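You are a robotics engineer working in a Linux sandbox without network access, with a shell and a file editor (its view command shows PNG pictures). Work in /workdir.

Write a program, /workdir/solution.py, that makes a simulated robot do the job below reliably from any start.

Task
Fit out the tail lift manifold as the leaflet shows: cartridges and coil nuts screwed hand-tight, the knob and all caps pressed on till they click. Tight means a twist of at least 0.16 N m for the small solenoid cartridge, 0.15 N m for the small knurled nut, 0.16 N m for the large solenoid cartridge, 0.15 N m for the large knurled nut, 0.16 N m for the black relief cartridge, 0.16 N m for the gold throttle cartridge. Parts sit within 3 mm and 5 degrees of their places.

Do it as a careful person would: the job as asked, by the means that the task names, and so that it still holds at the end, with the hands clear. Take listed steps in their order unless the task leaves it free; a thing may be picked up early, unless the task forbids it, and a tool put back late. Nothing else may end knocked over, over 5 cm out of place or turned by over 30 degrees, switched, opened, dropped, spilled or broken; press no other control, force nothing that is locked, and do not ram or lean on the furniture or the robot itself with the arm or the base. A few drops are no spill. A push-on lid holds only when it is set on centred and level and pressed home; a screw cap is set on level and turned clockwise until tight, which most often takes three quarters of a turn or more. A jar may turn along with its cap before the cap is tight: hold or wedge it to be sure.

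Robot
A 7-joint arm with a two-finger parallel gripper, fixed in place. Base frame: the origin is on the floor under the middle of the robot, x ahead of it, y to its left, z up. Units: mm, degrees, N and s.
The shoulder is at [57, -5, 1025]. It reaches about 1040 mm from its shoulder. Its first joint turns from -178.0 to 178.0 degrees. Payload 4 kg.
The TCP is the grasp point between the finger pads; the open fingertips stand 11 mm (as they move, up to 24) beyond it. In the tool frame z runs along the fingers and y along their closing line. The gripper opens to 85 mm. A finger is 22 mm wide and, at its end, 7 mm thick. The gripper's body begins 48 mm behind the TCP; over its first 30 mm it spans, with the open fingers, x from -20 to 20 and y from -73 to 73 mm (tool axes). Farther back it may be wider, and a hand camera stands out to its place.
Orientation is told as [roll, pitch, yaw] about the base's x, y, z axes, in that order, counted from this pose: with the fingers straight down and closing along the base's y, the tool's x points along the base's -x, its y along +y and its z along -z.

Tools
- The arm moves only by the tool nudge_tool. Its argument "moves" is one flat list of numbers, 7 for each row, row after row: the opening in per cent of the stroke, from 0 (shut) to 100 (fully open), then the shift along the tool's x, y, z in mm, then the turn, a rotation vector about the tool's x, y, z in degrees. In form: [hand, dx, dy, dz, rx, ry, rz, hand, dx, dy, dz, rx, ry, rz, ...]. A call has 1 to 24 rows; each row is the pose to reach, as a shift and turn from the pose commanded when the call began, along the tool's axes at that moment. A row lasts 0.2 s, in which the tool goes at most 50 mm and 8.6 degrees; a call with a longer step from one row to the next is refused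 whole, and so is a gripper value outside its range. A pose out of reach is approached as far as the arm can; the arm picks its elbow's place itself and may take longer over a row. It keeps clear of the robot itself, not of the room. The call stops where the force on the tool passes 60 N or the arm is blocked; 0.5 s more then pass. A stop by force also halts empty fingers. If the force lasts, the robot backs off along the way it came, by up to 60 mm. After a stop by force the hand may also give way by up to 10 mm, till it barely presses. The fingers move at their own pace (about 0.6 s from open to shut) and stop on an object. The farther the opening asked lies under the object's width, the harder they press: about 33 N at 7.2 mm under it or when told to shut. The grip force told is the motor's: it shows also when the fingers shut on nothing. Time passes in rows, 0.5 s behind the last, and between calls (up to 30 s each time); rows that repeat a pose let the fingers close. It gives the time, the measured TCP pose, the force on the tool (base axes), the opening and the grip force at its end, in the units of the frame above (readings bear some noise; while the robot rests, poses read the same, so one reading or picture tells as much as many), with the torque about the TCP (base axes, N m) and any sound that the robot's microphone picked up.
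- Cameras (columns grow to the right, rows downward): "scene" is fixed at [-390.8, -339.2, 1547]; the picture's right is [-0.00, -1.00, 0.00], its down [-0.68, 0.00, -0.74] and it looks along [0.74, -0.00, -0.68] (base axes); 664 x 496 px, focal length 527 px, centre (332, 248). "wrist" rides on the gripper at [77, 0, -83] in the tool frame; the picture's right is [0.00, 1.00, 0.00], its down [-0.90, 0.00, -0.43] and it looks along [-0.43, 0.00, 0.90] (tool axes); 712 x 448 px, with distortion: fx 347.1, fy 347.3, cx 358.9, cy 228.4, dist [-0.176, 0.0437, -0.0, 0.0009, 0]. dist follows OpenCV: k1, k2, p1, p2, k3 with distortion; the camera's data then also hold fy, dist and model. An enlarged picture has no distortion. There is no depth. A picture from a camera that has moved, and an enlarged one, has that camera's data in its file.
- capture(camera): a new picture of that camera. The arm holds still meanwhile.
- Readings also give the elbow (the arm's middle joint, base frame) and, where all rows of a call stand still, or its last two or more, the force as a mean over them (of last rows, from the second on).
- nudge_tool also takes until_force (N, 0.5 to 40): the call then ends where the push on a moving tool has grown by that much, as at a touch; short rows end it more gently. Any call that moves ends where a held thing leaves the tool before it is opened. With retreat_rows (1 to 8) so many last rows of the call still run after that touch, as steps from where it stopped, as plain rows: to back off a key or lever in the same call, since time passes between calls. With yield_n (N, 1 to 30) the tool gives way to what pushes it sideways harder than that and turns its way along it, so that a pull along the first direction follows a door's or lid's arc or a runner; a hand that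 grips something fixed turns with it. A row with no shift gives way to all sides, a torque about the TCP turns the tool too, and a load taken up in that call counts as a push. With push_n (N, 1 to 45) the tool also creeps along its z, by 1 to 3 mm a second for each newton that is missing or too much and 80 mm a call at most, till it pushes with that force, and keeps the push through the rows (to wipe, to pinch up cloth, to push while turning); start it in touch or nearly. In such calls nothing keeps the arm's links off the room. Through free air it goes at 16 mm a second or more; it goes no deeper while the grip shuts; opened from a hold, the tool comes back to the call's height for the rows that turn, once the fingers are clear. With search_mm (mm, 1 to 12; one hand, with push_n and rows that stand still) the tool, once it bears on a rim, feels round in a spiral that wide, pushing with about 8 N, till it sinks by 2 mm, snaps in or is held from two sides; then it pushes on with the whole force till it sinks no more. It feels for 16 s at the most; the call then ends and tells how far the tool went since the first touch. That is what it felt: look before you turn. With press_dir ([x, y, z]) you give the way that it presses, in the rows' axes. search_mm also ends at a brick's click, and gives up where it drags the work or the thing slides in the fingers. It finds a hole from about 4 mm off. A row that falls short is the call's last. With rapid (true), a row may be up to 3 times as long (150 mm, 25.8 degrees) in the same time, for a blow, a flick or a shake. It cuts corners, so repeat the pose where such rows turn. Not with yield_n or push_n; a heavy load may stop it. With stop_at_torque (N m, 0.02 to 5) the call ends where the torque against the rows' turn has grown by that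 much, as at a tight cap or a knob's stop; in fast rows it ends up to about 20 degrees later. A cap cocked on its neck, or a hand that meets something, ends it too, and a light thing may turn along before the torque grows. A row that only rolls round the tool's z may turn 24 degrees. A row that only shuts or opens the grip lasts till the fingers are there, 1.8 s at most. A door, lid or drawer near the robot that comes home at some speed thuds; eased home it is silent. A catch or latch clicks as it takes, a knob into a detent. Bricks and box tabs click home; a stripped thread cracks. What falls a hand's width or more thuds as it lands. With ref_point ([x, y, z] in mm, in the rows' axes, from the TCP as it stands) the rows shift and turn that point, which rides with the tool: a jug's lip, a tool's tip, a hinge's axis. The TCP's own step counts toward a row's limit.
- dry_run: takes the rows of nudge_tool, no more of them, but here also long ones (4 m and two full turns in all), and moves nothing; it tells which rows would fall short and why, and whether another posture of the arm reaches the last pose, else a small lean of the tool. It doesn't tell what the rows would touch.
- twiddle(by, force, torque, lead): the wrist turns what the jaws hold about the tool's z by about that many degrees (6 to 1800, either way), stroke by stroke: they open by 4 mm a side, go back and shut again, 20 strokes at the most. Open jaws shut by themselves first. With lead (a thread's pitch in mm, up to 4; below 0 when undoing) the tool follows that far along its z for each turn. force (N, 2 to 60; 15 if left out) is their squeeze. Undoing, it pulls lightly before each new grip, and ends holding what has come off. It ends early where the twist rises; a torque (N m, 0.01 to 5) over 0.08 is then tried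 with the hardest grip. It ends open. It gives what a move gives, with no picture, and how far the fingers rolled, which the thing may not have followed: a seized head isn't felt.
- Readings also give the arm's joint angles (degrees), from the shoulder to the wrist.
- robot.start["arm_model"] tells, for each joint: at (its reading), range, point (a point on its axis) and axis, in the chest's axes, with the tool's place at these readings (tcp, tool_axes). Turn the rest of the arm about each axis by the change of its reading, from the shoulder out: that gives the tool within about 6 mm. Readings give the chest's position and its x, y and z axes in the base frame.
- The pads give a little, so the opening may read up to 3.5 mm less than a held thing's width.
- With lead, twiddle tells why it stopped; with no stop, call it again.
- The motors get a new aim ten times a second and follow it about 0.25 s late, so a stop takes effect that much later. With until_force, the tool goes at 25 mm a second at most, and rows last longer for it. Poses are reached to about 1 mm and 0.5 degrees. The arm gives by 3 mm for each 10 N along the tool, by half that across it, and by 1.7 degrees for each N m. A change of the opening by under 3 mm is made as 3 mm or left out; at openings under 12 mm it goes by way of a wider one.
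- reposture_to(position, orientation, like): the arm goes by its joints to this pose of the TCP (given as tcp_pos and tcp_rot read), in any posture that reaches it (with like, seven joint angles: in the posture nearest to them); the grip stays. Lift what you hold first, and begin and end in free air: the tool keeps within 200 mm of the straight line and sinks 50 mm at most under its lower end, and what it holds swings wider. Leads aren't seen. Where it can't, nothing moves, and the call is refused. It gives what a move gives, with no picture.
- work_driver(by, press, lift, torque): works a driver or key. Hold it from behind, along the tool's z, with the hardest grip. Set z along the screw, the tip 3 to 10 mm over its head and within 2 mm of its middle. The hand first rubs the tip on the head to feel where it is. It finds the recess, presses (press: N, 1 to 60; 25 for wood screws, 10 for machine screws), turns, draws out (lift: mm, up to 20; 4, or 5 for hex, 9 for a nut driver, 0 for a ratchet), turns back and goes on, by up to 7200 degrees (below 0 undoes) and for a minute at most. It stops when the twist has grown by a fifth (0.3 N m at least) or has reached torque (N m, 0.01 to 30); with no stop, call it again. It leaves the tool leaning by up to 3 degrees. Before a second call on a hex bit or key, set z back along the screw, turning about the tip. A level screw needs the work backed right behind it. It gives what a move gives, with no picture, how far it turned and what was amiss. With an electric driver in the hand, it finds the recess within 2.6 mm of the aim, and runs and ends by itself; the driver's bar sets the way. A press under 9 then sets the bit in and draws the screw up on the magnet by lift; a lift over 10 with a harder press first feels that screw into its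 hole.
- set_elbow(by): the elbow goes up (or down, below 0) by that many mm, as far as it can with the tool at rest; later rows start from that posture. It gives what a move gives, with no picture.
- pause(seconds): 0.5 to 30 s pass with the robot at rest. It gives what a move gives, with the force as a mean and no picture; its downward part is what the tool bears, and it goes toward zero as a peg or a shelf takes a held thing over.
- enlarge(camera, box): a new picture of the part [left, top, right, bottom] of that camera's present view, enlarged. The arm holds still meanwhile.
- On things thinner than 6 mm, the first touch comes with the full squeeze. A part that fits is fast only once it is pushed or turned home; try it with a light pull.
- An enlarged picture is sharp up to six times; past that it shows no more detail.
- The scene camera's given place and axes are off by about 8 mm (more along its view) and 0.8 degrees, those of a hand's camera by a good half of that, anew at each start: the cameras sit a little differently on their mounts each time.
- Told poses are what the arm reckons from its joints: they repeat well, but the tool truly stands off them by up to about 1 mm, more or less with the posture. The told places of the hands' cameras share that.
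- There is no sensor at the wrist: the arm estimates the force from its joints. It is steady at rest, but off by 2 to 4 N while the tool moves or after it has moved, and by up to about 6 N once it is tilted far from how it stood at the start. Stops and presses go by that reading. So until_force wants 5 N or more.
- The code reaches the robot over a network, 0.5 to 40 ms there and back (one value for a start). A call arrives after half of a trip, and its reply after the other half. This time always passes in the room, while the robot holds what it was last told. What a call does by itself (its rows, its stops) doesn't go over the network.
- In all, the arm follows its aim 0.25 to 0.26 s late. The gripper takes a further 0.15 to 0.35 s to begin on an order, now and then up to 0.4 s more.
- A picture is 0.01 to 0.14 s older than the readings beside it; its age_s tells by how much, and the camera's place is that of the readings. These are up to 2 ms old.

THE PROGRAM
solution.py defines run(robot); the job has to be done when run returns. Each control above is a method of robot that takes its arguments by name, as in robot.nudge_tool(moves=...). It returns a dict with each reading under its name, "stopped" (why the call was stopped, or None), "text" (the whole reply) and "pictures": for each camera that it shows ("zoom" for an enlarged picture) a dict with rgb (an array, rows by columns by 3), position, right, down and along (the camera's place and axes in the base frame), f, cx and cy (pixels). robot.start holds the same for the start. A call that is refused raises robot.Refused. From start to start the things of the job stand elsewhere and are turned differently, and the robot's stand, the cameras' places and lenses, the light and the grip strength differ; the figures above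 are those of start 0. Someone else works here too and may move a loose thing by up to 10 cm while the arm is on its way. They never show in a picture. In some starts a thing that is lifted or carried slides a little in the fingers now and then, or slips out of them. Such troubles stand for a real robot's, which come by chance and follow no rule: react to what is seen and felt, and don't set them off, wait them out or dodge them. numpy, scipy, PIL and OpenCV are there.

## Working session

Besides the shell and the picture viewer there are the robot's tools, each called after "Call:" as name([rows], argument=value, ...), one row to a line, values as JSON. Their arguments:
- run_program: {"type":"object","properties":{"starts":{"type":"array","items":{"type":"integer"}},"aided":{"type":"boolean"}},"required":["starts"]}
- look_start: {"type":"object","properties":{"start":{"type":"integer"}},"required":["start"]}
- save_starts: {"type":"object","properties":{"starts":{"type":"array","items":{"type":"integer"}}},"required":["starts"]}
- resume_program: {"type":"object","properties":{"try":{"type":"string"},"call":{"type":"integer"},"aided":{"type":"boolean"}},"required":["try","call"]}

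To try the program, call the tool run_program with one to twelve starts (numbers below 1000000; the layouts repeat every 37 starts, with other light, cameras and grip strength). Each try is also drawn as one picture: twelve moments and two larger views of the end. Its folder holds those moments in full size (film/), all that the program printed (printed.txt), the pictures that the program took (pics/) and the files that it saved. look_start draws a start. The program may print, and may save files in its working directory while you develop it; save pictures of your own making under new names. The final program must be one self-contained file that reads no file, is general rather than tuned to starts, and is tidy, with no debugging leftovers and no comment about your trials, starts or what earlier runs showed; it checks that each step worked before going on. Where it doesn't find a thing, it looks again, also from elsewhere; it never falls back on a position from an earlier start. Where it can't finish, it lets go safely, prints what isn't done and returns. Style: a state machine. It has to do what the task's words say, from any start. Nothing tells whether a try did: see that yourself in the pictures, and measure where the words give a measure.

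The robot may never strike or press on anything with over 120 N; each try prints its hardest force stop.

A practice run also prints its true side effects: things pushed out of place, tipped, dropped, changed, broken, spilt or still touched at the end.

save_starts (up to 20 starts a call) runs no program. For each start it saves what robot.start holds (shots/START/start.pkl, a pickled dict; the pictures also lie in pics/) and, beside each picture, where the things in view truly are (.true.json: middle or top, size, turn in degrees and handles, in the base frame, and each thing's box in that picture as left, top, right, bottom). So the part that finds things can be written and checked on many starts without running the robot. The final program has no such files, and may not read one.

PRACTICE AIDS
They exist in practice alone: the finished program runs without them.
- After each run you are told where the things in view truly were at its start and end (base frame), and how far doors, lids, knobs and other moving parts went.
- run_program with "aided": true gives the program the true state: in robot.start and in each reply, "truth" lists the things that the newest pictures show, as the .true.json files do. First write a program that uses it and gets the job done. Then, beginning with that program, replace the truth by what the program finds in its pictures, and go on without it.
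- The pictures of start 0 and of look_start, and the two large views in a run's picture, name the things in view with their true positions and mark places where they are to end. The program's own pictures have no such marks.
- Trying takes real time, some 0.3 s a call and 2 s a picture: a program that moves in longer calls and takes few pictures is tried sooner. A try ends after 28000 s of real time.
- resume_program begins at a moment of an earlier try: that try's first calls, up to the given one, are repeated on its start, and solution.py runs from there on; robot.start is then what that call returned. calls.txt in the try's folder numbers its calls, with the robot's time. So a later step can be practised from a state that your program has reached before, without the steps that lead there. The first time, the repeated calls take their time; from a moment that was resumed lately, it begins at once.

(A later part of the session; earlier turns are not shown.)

```bash
cd /workdir; for s in 2 6 18 19 20 22; do echo "=== $s"; grep -n -E '^[a-z].*: |Traceback|Error|plan .*(nut|cap)|^ALIGN|^TAKE_OFF|^CLEAR|^SHOVE|hollow| gauge.*\(|verdict.*(valve coil|nut).* \[ *-?[0-9]\.' runs/024_start$s/out.txt | sed -e 's/ real=.*//; s/ tip \[[^]]*\]//; s/  */ /g' | cut -c1-140; done; grep -h set_e runs/024_start*/out.txt | head -8 | cut -c1-200
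```

```text
=== 2
52: plan yellow port cap at [475.15 16.95 -59.5 ] tilt 180 tooltilt 30 phi 150 w 21 open 37 cost 28.9 aside True
100:yellow port cap at A1: the yellow port cap was put down as it hung in the fingers
113: plan yellow port cap at [ 485.48 -158.66 -57.5 ] tilt 90 tooltilt 52 phi 38 w 21 open 37 cost 38.5 aside False
120: hollow 0.1650485436893204
122: plan yellow port cap at [ 485.54 -159.52 -57.04] tilt 90 tooltilt 52 phi 38 w 21 open 37 cost 38.5 aside False
142:yellow port cap at A1: the yellow port cap has slipped out of the fingers
155: plan yellow port cap at [ 445.09 -171.61 -57.7 ] tilt 90 tooltilt 60 phi 30 w 21 open 37 cost 38.5 aside False
162: hollow 0.22330097087378642
164: plan yellow port cap at [ 444.53 -171.71 -57.25] tilt 90 tooltilt 60 phi 30 w 21 open 37 cost 38.5 aside False
294:small coil spacer at SV1: the small coil spacer is not between the fingers
382: plan small knurled nut at [-258.39 -138.54 -60.71] tilt 180 tooltilt 15 phi 165 w 28 open 44 cost 33.2 aside True
413: plan small knurled nut at [ 440. -160. -54.] tilt 90 tooltilt 45 phi 45 w 28 open 44 cost 30.0 aside False
452:TAKE_OFF small knurled nut at SV1 t=555
455: plan small knurled nut at [-105.62 25.9 71.13] tilt 179 tooltilt 29 phi 150 w 28 open 44 cost 27.3 aside True
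487: plan small knurled nut at [ 440. -160. -54.] tilt 90 tooltilt 45 phi 45 w 28 open 44 cost 30.0 aside False
580: gauge [ 0.04 0.12 1.3 0.24 -7.09] proof True [(-7, 0)]
581:ALIGN small valve coil at SV1 t=841
600: gauge [ 0.11 0.2 1.24 0.21 -3.45] proof False [(-3, 0)]
666: verdict small valve coil at SV1 [ 0.17 -0.04 0. ] 0 -3.0 -138.0
668: verdict small knurled nut at SV1 [ 0.17 -0.24 -0.5 ] 0 0.0 -70.0
=== 6
53: plan black port cap at [ 270.27 -226.86 -59.52] tilt 180 tooltilt 60 phi 120 w 17 open 33 cost 34.5 aside True
91: plan black port cap at [280. -80. -59.4] tilt 90 tooltilt 0 phi 90 w 17 open 33 cost 5.3 aside True
99: hollow 0.8295454545454546
102: plan black port cap at [279.61 -81.25 -59.62] tilt 90 tooltilt 0 phi 90 w 17 open 33 cost 6.8 aside True
136: plan black port cap at [280. -80. -59.4] tilt 90 tooltilt 0 phi 90 w 17 open 33 cost 6.8 aside True
143: hollow 0.36363636363636365
146: plan black port cap at [280.59 -80.15 -59.53] tilt 90 tooltilt 0 phi 90 w 17 open 33 cost 6.8 aside True
153: hollow 1.0
156: plan black port cap at [280.75 -80.75 -59.86] tilt 90 tooltilt 0 phi 90 w 17 open 33 cost 6.8 aside True
190: plan black port cap at [280. -80. -59.4] tilt 90 tooltilt 0 phi 90 w 17 open 33 cost 5.3 aside True
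198: hollow 0.2727272727272727
201: plan black port cap at [277.79 -76.95 -59.74] tilt 90 tooltilt 0 phi 90 w 17 open 33 cost 5.3 aside True
235:SHOVE black port cap at M t=246
248: plan black port cap at [262.09 -61.81 -59.48] tilt 90 tooltilt 0 phi 90 w 17 open 33 cost 6.8 aside True
255: hollow 0.8636363636363636
258: plan black port cap at [262.07 -61.6 -59.82] tilt 90 tooltilt 0 phi 90 w 17 open 33 cost 5.3 aside True
290: plan black port cap at [280. -80. -59.4] tilt 90 tooltilt 0 phi 90 w 17 open 33 cost 5.3 aside True
298: hollow 0.2727272727272727
301: plan black port cap at [279.88 -78.31 -59.72] tilt 90 tooltilt 0 phi 90 w 17 open 33 cost 5.3 aside True
335: plan black port cap at [280. -80. -59.4] tilt 90 tooltilt 0 phi 90 w 17 open 33 cost 5.3 aside True
343: hollow 0.26136363636363635
346: plan black port cap at [279.96 -78.15 -59.72] tilt 90 tooltilt 0 phi 90 w 17 open 33 cost 5.3 aside True
380: plan black port cap at [280. -80. -59.4] tilt 90 tooltilt 0 phi 90 w 17 open 33 cost 5.3 aside True
388: hollow 0.25
391:black port cap at M: the part lies where the hand cannot take it
550: plan large knurled nut at [-157.34 -109.44 -60.77] tilt 180 tooltilt 15 phi 165 w 31 open 47 cost 35.1 aside True
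581: plan large knurled nut at [-440. -140. -52.5] tilt 90 tooltilt 45 phi 45 w 31 open 47 cost 29.6 aside False
620:TAKE_OFF large knurled nut at SV2 t=706
623: plan large knurled nut at [-35.33 25.34 79.91] tilt 180 tooltilt 30 phi 150 w 31 open 47 cost 34.5 aside True
656: plan large knurled nut at [-440. -140. -52.5] tilt 90 tooltilt 52 phi 38 w 31 open 47 cost 29.3 aside False
750: gauge [ 0.38 0.44 0.73 0.54 -9.46] proof True [(-9, 0)]
751:ALIGN large valve coil at SV2 t=1001
770: gauge [ 0.28 0.52 0.85 0.36 -0.51] proof False [(-5, 0)]
835: verdict large valve coil at SV2 [1.84 0.56 0. ] 0 -5.0 -140.0
837: verdict large knurled nut at SV2 [ 0.43 0.35 -0.5 ] 0 0.0 19.0
=== 18
53: plan yellow port cap at [484.26 -14.49 -59.39] tilt 180 tooltilt 30 phi 150 w 21 open 37 cost 29.5 aside True
94:yellow port cap at A1: the part cannot be set down as it is held
126: plan yellow port cap at [204.6 85.08 -59.43] tilt 180 tooltilt 30 phi 150 w 21 open 37 cost 29.7 aside True
157: plan yellow port cap at [380. 40. -57.6] tilt 90 tooltilt 52 phi 38 w 21 open 37 cost 38.4 aside False
165: hollow 0.8543689320388349
167: plan yellow port cap at [377.62 38.39 -57.5 ] tilt 90 tooltilt 53 phi 38 w 21 open 37 cost 38.4 aside False
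394: plan small knurled nut at [ -1.29 -169. -60.51] tilt 180 tooltilt 45 phi 135 w 28 open 44 cost 34.0 aside True
426: plan small knurled nut at [-300. -160. -54.] tilt 90 tooltilt 30 phi 60 w 28 open 44 cost 36.1 aside False
459:small knurled nut at SV1: the manifold is not to be seen where it stood
476: plan small knurled nut at [-300. -160. -54.] tilt 90 tooltilt 45 phi 45 w 28 open 44 cost 29.2 aside False
516:TAKE_OFF small knurled nut at SV1 t=603
519: plan small knurled nut at [-105.35 25.53 69.97] tilt 180 tooltilt 30 phi 150 w 28 open 44 cost 25.4 aside True
535:small knurled nut at SV1: the small knurled nut does not come up with the fingers
585: plan small knurled nut at [-104.92 26.45 7.54] tilt 0 tooltilt 30 phi 30 w 28 open 44 cost 51.4 aside False
601:small knurled nut at SV1: the small knurled nut does not come up with the fingers
683:small knurled nut at SV1: the small knurled nut is not to be found
759:small knurled nut at SV1: the small knurled nut is not to be found
789: verdict small valve coil at SV1 [ 0.97 1.22 -0. ] 0 -9.0 -144.0
791: verdict small knurled nut at SV1 [0.26 0.31 0.5 ] 180 0.0 21.0
=== 19
52: plan blue port cap at [ 134.89 -153.11 -59.73] tilt 180 tooltilt 15 phi 165 w 28 open 44 cost 28.8 aside True
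89: plan blue port cap at [ 500. -180. -54.] tilt 90 tooltilt 45 phi 45 w 28 open 44 cost 31.4 aside False
96: hollow 0.7235772357723578
98: plan blue port cap at [ 502.54 -183.15 -53.72] tilt 90 tooltilt 45 phi 45 w 28 open 44 cost 31.3 aside False
295:SHOVE large coil spacer at SV2 t=472
308:SHOVE large coil spacer at SV2 t=492
321:SHOVE large coil spacer at SV2 t=511
334:SHOVE large coil spacer at SV2 t=530
347:SHOVE large coil spacer at SV2 t=549
360:SHOVE large coil spacer at SV2 t=568
373:SHOVE large coil spacer at SV2 t=586
386:SHOVE large coil spacer at SV2 t=604
399:SHOVE large coil spacer at SV2 t=623
412:SHOVE large coil spacer at SV2 t=641
498: plan large knurled nut at [-262.15 -187.42 -61.3 ] tilt 180 tooltilt 15 phi 165 w 31 open 47 cost 33.1 aside True
529: plan large knurled nut at [-180. -160. -52.5] tilt 90 tooltilt 30 phi 60 w 31 open 47 cost 30.0 aside False
569:TAKE_OFF large knurled nut at SV2 t=800
572: plan large knurled nut at [-34.95 25.44 81.18] tilt 179 tooltilt 29 phi 150 w 31 open 47 cost 29.6 aside True
604: plan large knurled nut at [-180. -160. -52.5] tilt 90 tooltilt 30 phi 60 w 31 open 47 cost 29.9 aside False
707: gauge [ 0.29 0.25 1.14 0.3 -8.18] proof True [(-8, 0)]
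708:ALIGN large valve coil at SV2 t=1083
727: gauge [ 0.42 0.49 1.81 0.11 -0.38] proof False [(-3, 0)]
791: verdict large valve coil at SV2 [-1.07 -1.08 0. ] 0 -2.9 -93.0
793: verdict large knurled nut at SV2 [-1.06 -0.64 -0.5 ] 0 -0.0 172.0
=== 20
53: plan red port cap at [402.07 -29.59 -59.82] tilt 180 tooltilt 15 phi 165 w 24 open 40 cost 28.6 aside True
91: plan red port cap at [420. -20. -56.] tilt 90 tooltilt 30 phi 60 w 24 open 40 cost 34.4 aside False
99: hollow 0.6902654867256637
101: plan red port cap at [416.2 -23.6 -55.9] tilt 90 tooltilt 30 phi 60 w 24 open 40 cost 34.4 aside False
114:red port cap at P: the red port cap is not between the fingers
127: plan red port cap at [414.13 53.29 -56.08] tilt 90 tooltilt 30 phi 60 w 24 open 40 cost 36.2 aside False
135: hollow 0.6814159292035398
138: plan red port cap at [414.23 52.24 -55.98] tilt 90 tooltilt 0 phi 90 w 24 open 40 cost 5.7 aside True
172: plan red port cap at [460. -0. -56.] tilt 90 tooltilt 30 phi 60 w 24 open 40 cost 34.3 aside False
179: hollow 0.2920353982300885
181: plan red port cap at [459.59 0.2 -55.83] tilt 90 tooltilt 30 phi 60 w 24 open 40 cost 34.3 aside False
379: plan large knurled nut at [ 87.03 -117.5 -60.8 ] tilt 180 tooltilt 15 phi 165 w 31 open 47 cost 44.5 aside True
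410: plan large knurled nut at [420. -60. -52.5] tilt 90 tooltilt 30 phi 60 w 31 open 47 cost 29.7 aside False
450:TAKE_OFF large knurled nut at SV2 t=588
453: plan large knurled nut at [-35.49 25.49 80.83] tilt 179 tooltilt 30 phi 150 w 31 open 47 cost 32.6 aside True
485: plan large knurled nut at [420. -20. -52.5] tilt 90 tooltilt 30 phi 60 w 31 open 47 cost 29.6 aside False
578: gauge [ 0.04 0.59 0.86 0.38 -3.1 ] proof True [(-3, 0)]
606: verdict large valve coil at SV2 [ 0.67 0.77 -0. ] 0 -3.0 -138.0
608: verdict large knurled nut at SV2 [-0.04 -0.16 -0.5 ] 0 0.0 14.0
=== 22
52: plan yellow port cap at [352.1 -20.67 -59.68] tilt 180 tooltilt 30 phi 150 w 21 open 37 cost 30.1 aside True
90: plan yellow port cap at [280. 0. -57.6] tilt 90 tooltilt 45 phi 45 w 21 open 37 cost 38.9 aside False
98: hollow 0.8155339805825242
100: plan yellow port cap at [277.41 -1.59 -57.64] tilt 90 tooltilt 45 phi 45 w 21 open 37 cost 39.0 aside False
292: plan large knurled nut at [-252.89 70.72 -60.56] tilt 180 tooltilt 30 phi 150 w 31 open 47 cost 36.2 aside True
324: plan large knurled nut at [280. 0. -52.5] tilt 90 tooltilt 30 phi 60 w 31 open 47 cost 29.5 aside False
346:large knurled nut at SV2: the large knurled nut has slipped out of the fingers
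360: plan large knurled nut at [258. 19.09 -60.63] tilt 0 tooltilt 0 phi 0 w 31 open 47 cost 8.5 aside False
450: gauge [-0.01 0.1 1. 0.05 -7.6 ] proof True [(-7, 0)]
451:ALIGN large valve coil at SV2 t=743
470: gauge [0.1 0.14 0.89 0.22 0.37] proof False [(-1, 0)]
485:large knurled nut at SV2: the large knurled nut is not on its place
568:large knurled nut at SV2: the large knurled nut is not to be found
644:large knurled nut at SV2: the large knurled nut is not to be found
719:large knurled nut at SV2: the large knurled nut is not to be found
750: verdict large valve coil at SV2 [-1.3 0.79 0. ] 0 -0.9 -136.0
752: verdict large knurled nut at SV2 [-1.3 0.57 -0.5 ] 0 0.0 -46.0
    c38 59s set_e n0 {'by': 300} p[ -0.21 -10.25 135.3 ] w85.1 F[-0.1 -1.1  1.6] T0.0 j[ -19   26   30   96  -15   62 -122]  
    c93 169s set_e n0 {'by': 300} p[364.99  51.57  28.5 ] w30.8 F[-0.6  0.3  1. ] T0.01 j[ -53   64   14   54   28   79 -117]  
    c179 389s set_e n0 {'by': 300} p[-104.95   25.31  116.7 ] w22.8 F[-0.4 -0.5  0.7] T-0.04 j[-40  35 -18  83  12  64 115]  
    c297 570s set_e n0 {'by': 300} p[-304.73 -165.66   30.3 ] w38.0 F[-0.3 -0.8  1. ] T0.02 j[  36   42   21   98   19   52 -119]  
    c366 664s set_e n0 {'by': 300} p[ -60.49 -104.87   83.9 ] w85.1 F[0.6 0.2 1.6] T0.07 j[-75  20 -32 127 -28  27  89]  
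    c379 710s set_e n0 {'by': 300} p[-107.64   62.22   84.1 ] w85.1 F[-1.  -1.9  0.2] T0.04 j[ -1  35  26  98  11  36 -64]  
    c435 790s set_e n0 {'by': 300} p[-107.92   61.8    84.5 ] w85.1 F[ 0.4 -0.7  0.4] T0.0 j[ -2  34  24  98  13  36 -66]  
    c448 808s set_e n0 {'by': 300} p[ 199.44 -151.71  224.6 ] w85.1 F[ 0.  -1.1  1.7] T0.11 j[-50  -8  32 121 -15  46  47]  
```

```bash
cd /workdir && wc -l src/*.py && cat dev/build.sh && ls runs | tail -30
```

```text
    89 src/a_base.py
   186 src/b_shapes.py
   148 src/c_view.py
   238 src/d_arm.py
    99 src/e_bench.py
   137 src/f_parts.py
   400 src/g_find.py
   334 src/h_plan.py
   767 src/i_job.py
  2398 total
#!/bin/bash
# usage: build.sh [dev files...]  -> solution.py from src/*.py plus dev extras
cd /workdir; python dev/lint.py; cat src/[a-z]_*.py "$@" > solution.py; python -c "import ast;ast.parse(open('solution.py').read())" && wc -l solution.py
021_start1
021_start11
021_start12
021_start13
021_start14
021_start15
021_start16
021_start17
021_start4
021_start5
021_start7
021_start9
022_start18
022_start19
022_start20
022_start22
023_start13
023_start23
023_start24
023_start25
023_start26
023_start27
023_start28
023_start29
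024_start18
024_start19
024_start2
024_start20
024_start22
024_start6
```

```bash
cd /workdir && cat src/a_base.py src/b_shapes.py src/c_view.py
```

```text
"""Fit out the tail lift manifold in the order of its leaflet.

Lengths are in mm, angles in degrees, forces in N and torques in N m.  A pose is a 4 x 4 matrix in the base
frame.  A part's own frame has z along its axis and its origin at the end that goes on first.  The manifold's
frame lies in the middle of its top face, x from port P to port T and y towards the leaflet.
"""
from dataclasses import dataclass
from functools import cached_property, lru_cache
from itertools import product

import cv2
import numpy as np
from scipy.ndimage import gaussian_filter1d
from scipy.optimize import linear_sum_assignment
from scipy.sparse import coo_matrix
from scipy.sparse.csgraph import dijkstra
from scipy.spatial import ConvexHull, cKDTree
from scipy.spatial.transform import Rotation

UP = np.array([0., 0., 1.])


class Fault(Exception):
    """A piece of the work did not come off."""


# ---------------------------------------------------------------- poses

def rot(axis, angle):
    return Rotation.from_euler(axis, angle, degrees=True).as_matrix()


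def pose(position=(0, 0, 0), axes=np.eye(3)):
    out = np.eye(4)
    out[:3, :3], out[:3, 3] = axes, position
    return out


def twist(six):
    """The pose for a shift and a rotation vector."""
    return pose(six[:3], Rotation.from_rotvec(six[3:6], degrees=True).as_matrix())


def untwist(frame):
    return np.r_[frame[:3, 3], Rotation.from_matrix(frame[:3, :3]).as_rotvec(degrees=True)]


def inverse(frame):
    return pose(-frame[:3, :3].T @ frame[:3, 3], frame[:3, :3].T)


def carry(frame, points):
    return np.asarray(points, float) @ frame[:3, :3].T + frame[:3, 3]


def shifted(frame, shift):
    return pose(frame[:3, 3] + shift, frame[:3, :3])


def spun(angle):
    return pose(axes=rot('z', angle))


def unit(vector):
    return vector / (np.linalg.norm(vector, axis=-1, keepdims=True) + 1e-12)


def heading(vector):
    return float(np.degrees(np.arctan2(vector[1], vector[0])))


def wrap(angle):
    return (angle + 180) % 360 - 180


def tilt_of(frame):
    return float(np.degrees(np.arccos(np.clip(frame[2, 2], -1, 1))))


def downward(yaw, lean=0.):
    """Tool axes: fingers down, turned by yaw, then leant about their closing line (above 0: camera side up)."""
    return rot('z', yaw) @ np.diag([-1., 1., -1.]) @ rot('y', lean)


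def circle(radius, z=0., count=24, centre=(0, 0)):
    angle = np.linspace(0, 2 * np.pi, count, endpoint=False)
    return np.c_[centre[0] + radius * np.cos(angle), centre[1] + radius * np.sin(angle), np.full(count, float(z))]



# ---------------------------------------------------------------- shapes

class Solid:
    """A convex piece of one colour, spanned by rings of corners that lie one above the other."""

    def __init__(self, rings, colour):
        rings = np.array(rings, float)
        levels, count = rings.shape[:2]
        nexts = np.roll(rings, -1, 1)
        self.colour, self.corners = colour, rings.reshape(-1, 3)
        self.quads = np.stack([rings[:-1], nexts[:-1], nexts[1:], rings[1:]], 2).reshape(-1, 4, 3)
        sides = unit(np.cross(self.quads[:, 1] - self.quads[:, 0], self.quads[:, 3] - self.quads[:, 0]))
        self.ends = rings[[0, -1]]
        self.normals = np.r_[sides, [-UP, UP]]
        self.offsets = (self.normals * np.r_[self.quads[:, 0], self.ends[:, 0]]).sum(1)
        side = np.arange(len(sides)).reshape(levels - 1, count)
        bands = np.r_[[[len(sides)] * count], side, [[len(sides) + 1] * count]]
        self.edges = np.r_[np.stack([rings, nexts], 2).reshape(-1, 2, 3), self.quads[:, [0, 3]]]
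        self.faces = np.r_[np.stack([bands[:-1], bands[1:]], 2).reshape(-1, 2),
                           np.c_[side.ravel(), np.roll(side, 1, 1).ravel()]]
        self.sharp = np.full(len(self.edges), count <= 6)

    def entry(self, eye, rays):
        """After how many of its lengths each ray from the eye enters it; infinite where it misses."""
        gap = np.float32(self.offsets - self.normals @ eye)
        if gap.min() >= 0:
            return np.zeros(rays.shape[:-1], np.float32)
        planes, flat = np.float32(self.normals) / np.where(abs(gap) < 1e-4, 1e-4, gap)[:, None], np.float32(rays.reshape(-1, 3).T)
        enter, leave = (planes[gap <= -1e-4] @ flat).min(0, initial=1e3), (planes[gap > -1e-4] @ flat).max(0, initial=1e-9)
        return np.where(enter > leave, 1 / np.maximum(enter, 1e-9), np.inf).reshape(rays.shape[:-1])

    def holds(self, points, margin=0.):
        return (points @ self.normals.T - self.offsets).max(1) < margin

    def skin(self, spacing):
        """Points spread over the faces, each with its normal times its share of the area."""
        points, normals = [], []
        for (a, b, c, d), normal in zip(self.quads, self.normals):
            along, up = np.linalg.norm(b - a), np.linalg.norm(d - a)
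            u, v = (m.reshape(-1, 1) for m in np.meshgrid(middles(along, spacing), middles(up, spacing)))
            points.append((a + (b - a) * u) * (1 - v) + (d + (c - d) * u) * v)
            normals.append(np.tile(normal * along * up / len(u), (len(u), 1)))
        for ring, normal in zip(self.ends, self.normals[-2:]):
            low, size = ring.min(0), np.ptp(ring, axis=0)
            u, v = (m.ravel() for m in np.meshgrid(middles(size[0], spacing), middles(size[1], spacing)))
            grid = low + np.c_[u, v, u] * size
            points.append(grid[self.holds(grid, .01)])
            normals.append(np.tile(normal * size[0] * size[1] / len(u), (len(points[-1]), 1)))
        return np.concatenate(points), np.concatenate(normals)


def middles(length, spacing):
    count = max(int(np.ceil(length / spacing)), 1)
    return (np.arange(count) + .5) / count


def strung(edges, spacing):
    """Points spread along these edges, each with the number of its edge."""
    counts = np.ceil(np.linalg.norm(edges[:, 1] - edges[:, 0], axis=1) / spacing).astype(int)
    edge = np.repeat(np.arange(len(edges)), counts)
    shares = (np.arange(len(edge)) - (np.cumsum(counts) - counts)[edge] + .5) / counts[edge]
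    return edges[edge, 0] + (edges[edge, 1] - edges[edge, 0]) * shares[:, None], edge


def rod(radius, low, high, colour, bevels=(0, 0), centre=(0, 0)):
    profile = [(radius - bevels[0], low)] * bool(bevels[0]) + [(radius, low + bevels[0]), (radius, high - bevels[1])]
    profile += [(radius - bevels[1], high)] * bool(bevels[1])
    return Solid([circle(r * 1.005, z, 24, centre) for r, z in profile], colour)


def hexagon(flats, low, high, colour):
    return Solid([circle(flats / 3 ** .5, z, 6) @ rot('z', 30) for z in (low, high)], colour)


def box(xs, ys, zs, colour):
    return Solid([[(xs[0], ys[0], z), (xs[1], ys[0], z), (xs[1], ys[1], z), (xs[0], ys[1], z)] for z in zs], colour)


class Shape:
    """Solids that belong together, and holes in their level faces as (x, y, z, radius, +1 for a top face)."""

    def __init__(self, solids, holes=(), spacing=4.):
        self.solids, self.holes, self.spacing = solids, holes, spacing
        self.corners = np.concatenate([s.corners for s in solids])
        self.middle = (self.corners.min(0) + self.corners.max(0)) / 2
        self.radius = np.linalg.norm(self.corners - self.middle, axis=1).max()

    @cached_property
    def skin(self):
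        """Points of the outer surface, their normals scaled by area, and their colours."""
        points, normals, colours = [], [], []
        for solid in self.solids:
            spots, facing = solid.skin(self.spacing)
            inner = np.any([s.holds(spots + .05 * unit(facing)) for s in self.solids], 0)
            points.append(spots[~inner])
            normals.append(facing[~inner])
            colours += [solid.colour] * int((~inner).sum())
        return np.concatenate(points), np.concatenate(normals), np.array(colours)

    @cached_property
    def patches(self):
        """A thinned skin without the holes, enough to tell it by its colours."""
        points, normals, colours = self.skin
        keep = np.ones(len(points), bool)
        for x, y, z, radius, _ in self.holes:
            keep &= np.linalg.norm(points - (x, y, z), axis=1) > radius + .5
        picks = np.random.default_rng(0).permutation(np.flatnonzero(keep))[:360]
        return points[picks], normals[picks] * keep.sum() / len(picks), colours[picks]

    @cached_property
    def cloud(self):
        """Points of the surface and of its edges, no denser than needed to keep clear of it."""
        along, _ = strung(np.concatenate([s.edges for s in self.solids]), self.spacing)
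        points = np.concatenate([self.corners, along, self.skin[0]])
        return points[np.unique(np.rint(points / (.7 * self.spacing)), axis=0, return_index=True)[1]]

    def hides(self, frame, eye, points):
        eye, points = carry(inverse(frame), eye), carry(inverse(frame), points)
        hidden = np.zeros(len(points), bool)
        near = np.linalg.norm(np.cross(unit(points - eye), self.middle - eye), axis=1) < self.radius
        if near.any():
            until = 1 - .8 / np.linalg.norm(points[near] - eye, axis=1)
            hidden[near] = np.any([s.entry(eye, points[near] - eye) < until for s in self.solids], 0)
        return hidden

    def outline(self, eye, spacing):
        """Points on the edges that an eye in its own frame sees, with each edge's direction."""
        points, ways = [], []
        for solid in self.solids:
            facing = (solid.normals @ eye > solid.offsets)[solid.faces]
            rim = facing[:, 0] != facing[:, 1]
            chosen = np.flatnonzero(rim | solid.sharp & facing.all(1))
            spots, edge = strung(solid.edges[chosen], spacing)
            beside = spots + .3 * unit(solid.normals[solid.faces[chosen[edge]]].sum(1))
            merged = np.zeros(len(spots), bool)
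            for other in self.solids:
                if other is not solid and other.colour == solid.colour:
                    merged |= rim[chosen[edge]] & np.isfinite(other.entry(eye, beside - eye))
            points.append(spots[~merged])
            ways.append(unit(np.diff(solid.edges[chosen[edge[~merged]]], axis=1)[:, 0]))
        for x, y, z, radius, side in self.holes:
            if (eye[2] - z) * side > .35 * np.linalg.norm(eye - (x, y, z)):
                ring = circle(radius, z, max(8, int(6.3 * radius / spacing)), (x, y))
                points.append(ring)
                ways.append(unit(np.cross(UP, ring - (x, y, z))))
        points, ways = np.concatenate(points), np.concatenate(ways)
        seen = ~self.hides(np.eye(4), eye, points)
        return points[seen], ways[seen]


@dataclass(eq=False)
class Thing:
    shape: Shape
    frame: np.ndarray
    kind: 'Kind' = None
    share: float = 1.
    sure: bool = False

    @property
    def middle(self):
        return carry(self.frame, self.shape.middle)

    @property
    def cloud(self):
        return carry(self.frame, self.shape.cloud)

    @property
    def bottom(self):
        return carry(self.frame, self.shape.corners)[:, 2].min()

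    def meets(self, other, depth=1.):
        """Whether it lies deeper than that inside another thing."""
        if np.linalg.norm(self.middle - other.middle) > self.shape.radius + other.shape.radius:
            return False
        points = carry(inverse(other.frame), self.cloud)
        return any(solid.holds(points, -depth).any() for solid in other.shape.solids)

    def moved(self, shift):
        return Thing(self.shape, shifted(self.frame, shift), self.kind)

    @property
    def lying(self):
        return 45 < tilt_of(self.frame) < 135


# ---------------------------------------------------------------- pictures

class View:
    """One picture with its camera; fix is the camera's true pose in the frame of its told pose."""

    def __init__(self, picture, fix=np.eye(4), gains=np.ones(3), blockers=()):
        self.rgb = np.asarray(picture['rgb'], np.float32) * np.float32(gains)
        self.picture, self.blockers = picture, list(blockers)
        self.size = np.array(self.rgb.shape[1::-1])
        axes = np.array([picture['right'], picture['down'], picture['along']], float).T
        self.told = pose(picture['position'], Rotation.from_matrix(axes).as_matrix())
        self.frame = self.told @ fix
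        self.focal = np.array([picture['f'], picture.get('fy', picture['f'])], float)
        self.centre = np.array([picture['cx'], picture['cy']], float)
        self.dist = np.array(picture.get('dist', np.zeros(5)), float)

    @property
    def eye(self):
        return self.frame[:3, 3]

    def corrected(self, fix, gains):
        return View(self.picture, fix, gains, self.blockers)

    def project(self, points, frame=None):
        local = carry(inverse(self.frame if frame is None else frame), points)
        flat = np.clip(local[..., :2] / np.maximum(local[..., 2:], 1.), -1.9, 1.9)
        if self.dist.any():
            k1, k2, p1, p2, _ = self.dist
            x, y, r2 = flat[..., 0], flat[..., 1], (flat ** 2).sum(-1)
            gain = 1 + k1 * r2 + k2 * r2 * r2
            flat = np.stack([x * gain + 2 * p1 * x * y + p2 * (r2 + 2 * x * x),
                             y * gain + 2 * p2 * x * y + p1 * (r2 + 2 * y * y)], -1)
        return flat * self.focal + self.centre

    def rays(self, pixels):
        flat = (np.atleast_2d(pixels) - self.centre) / self.focal
        if self.dist.any():
            flat = cv2.undistortPointsIter(flat[:, None], np.eye(3), self.dist, None, None, (3, 30, 1e-8))[:, 0]
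        return np.c_[flat, np.ones(len(flat))] @ self.frame[:3, :3].T

    def on_level(self, pixels, z):
        rays = self.rays(pixels)
        return self.eye + rays * (z - self.eye[2]) / np.minimum(rays[:, 2:], -1e-3)

    def scale(self, point):
        """Pixels for each mm at that point."""
        return self.focal[0] / max((point - self.eye) @ self.frame[:3, 2], 1.)

    def contains(self, pixels, border=1.):
        return ((pixels >= border) & (pixels <= self.size - 1 - border)).all(-1)

    def shows(self, points, others=()):
        """Which points lie in the picture with nothing known in front of them."""
        seen = self.contains(self.project(points), 3)
        for thing in (*self.blockers, *others):
            if seen.any():
                seen[seen] = ~thing.shape.hides(thing.frame, self.eye, points[seen])
        return seen

    def plan(self, frame, xs, ys):
        """The picture laid on the x-y plane of a frame, and the mask of what it covers."""
        x, y = np.meshgrid(xs, ys)
        pixels = self.project(carry(frame, np.stack([x, y, 0 * x], -1)))
        return sample(self.rgb, pixels), self.contains(pixels)


def sample(image, pixels):
    pixels = np.asarray(pixels, np.float32)
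    return cv2.remap(image, pixels[..., 0], pixels[..., 1], cv2.INTER_LINEAR, borderMode=cv2.BORDER_REPLICATE)


def greenness(rgb):
    return np.log((rgb[..., 1] + 12) / np.sqrt((rgb[..., 0] + 12) * (rgb[..., 2] + 12)))


class Edges:
    """The edges that a picture shows within reach of a thing's outline."""

    def __init__(self, view, thing, reach, others=()):
        self.view, self.scale = view, view.scale(thing.middle)
        spacing = max(thing.shape.radius / 28, 2 / self.scale)
        points, ways = thing.shape.outline(carry(inverse(thing.frame), view.eye), spacing)
        pixels = view.project(carry(thing.frame, points))
        along = view.project(carry(thing.frame, points + .1 * ways)) - pixels
        seen = view.shows(carry(thing.frame, points), others) & (np.linalg.norm(along, axis=1) > .02 * self.scale)
        self.count = int(seen.sum())
        self.rims = max((np.hypot(*points[seen, :2].T) < np.hypot(*points[:, :2].T).max() - 2).sum(), 10)
        points, pixels, along = points[seen], pixels[seen], unit(along[seen])
        across = along[:, ::-1] * (1, -1)
        blur = max(.7, .12 * self.scale)
        limit, step = max(reach * self.scale, 1.5), blur / 2
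        offsets = np.arange(-limit - 3 * blur, limit + 3 * blur, step)
        found, strong = np.zeros(len(points)), np.zeros(len(points), bool)
        if len(points):
            lines = pixels[:, None] + offsets[:, None] * across[:, None]
            colours = np.mean([sample(view.rgb, lines + side * blur * along[:, None]) for side in (-1.3, 0, 1.3)], 0)
            slope = gaussian_filter1d(colours, 2, axis=1, order=1) * 5
            light = slope.mean(2, keepdims=True)
            force = np.sqrt(light[..., 0] ** 2 + 4 * ((slope - light) ** 2).sum(2)) / (colours.mean((1, 2))[:, None] + 40)
            peaks = (force >= np.roll(force, 1, 1)) & (force > np.roll(force, -1, 1)) & (abs(offsets) < limit)
            best = (peaks * np.minimum(force, .3 + .3 * force) * np.exp(-.7 * (offsets / limit) ** 2)).argmax(1)
            before, peak, after = (force[np.arange(len(best)), best + side] for side in (-1, 0, 1))
            found = offsets[best] + step * (after - before) / np.maximum(4 * peak - 2 * before - 2 * after, 1e-6)
            strong = (best > 0) & (peak > .06)
        self.points, self.across = points[strong], across[strong]
        self.pixels = (pixels + found[:, None] * across)[strong]

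    def errors(self, frame, camera=None):
        """How far, in mm, each edge lies off the outline of the thing in that pose."""
        return ((self.view.project(carry(frame, self.points), camera) - self.pixels) * self.across).sum(1) / self.scale

    def matches(self, frame):
        return int((abs(self.errors(frame)) < max(.5, .9 / self.scale)).sum())


def descend(errors, spreads, noise, start=None, steps=4):
    """The values, each expected within its spread of zero, that make most of the errors small."""
    spreads = np.array(spreads, float)
    free = np.flatnonzero(spreads)
    values = np.zeros(len(spreads)) if start is None else start.copy()
    for _ in range(steps):
        error = errors(values)
        slope = np.array([errors(values + .01 * np.eye(len(values))[index]) - error for index in free]).T / .01
        scale = max(noise, 1.2 * np.median(abs(error))) if len(error) else noise
        weighted = slope.T / (scale ** 2 + error ** 2) / 4
        values[free] -= np.linalg.solve(weighted @ slope + np.diag(spreads[free] ** -2.),
                                        weighted @ error + values[free] / spreads[free] ** 2)
    return values


def fit(thing, views, spreads, reaches, others=(), pivot=None):
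    """Lay a thing's outline on the pictures' edges; it shifts and turns in the pivot's axes, as far as the spreads let it.

    Gives the fitted thing and the share of its visible outline that the pictures bear out."""
    pivot = pose(thing.middle) if pivot is None else pivot
    within, values = inverse(pivot) @ thing.frame, np.zeros(6)
    for reach in reaches:
        found = [Edges(view, Thing(thing.shape, pivot @ twist(values) @ within), reach, others) for view in views]
        values = descend(lambda six: np.concatenate([edges.errors(pivot @ twist(six) @ within) for edges in found]),
                         spreads, .15, values)
    frame = pivot @ twist(values) @ within
    matches = sum(edges.matches(frame) for edges in found)
    return Thing(thing.shape, frame, thing.kind), matches / max(sum(edges.count for edges in found), 20)


def support(thing, views, others):
    """How many points of a thing's outline the pictures bear out, less half of those that they do not."""
    return sum(3 * edges.matches(thing.frame) - edges.count for edges in (Edges(view, thing, 1, others) for view in views)) / 2
```

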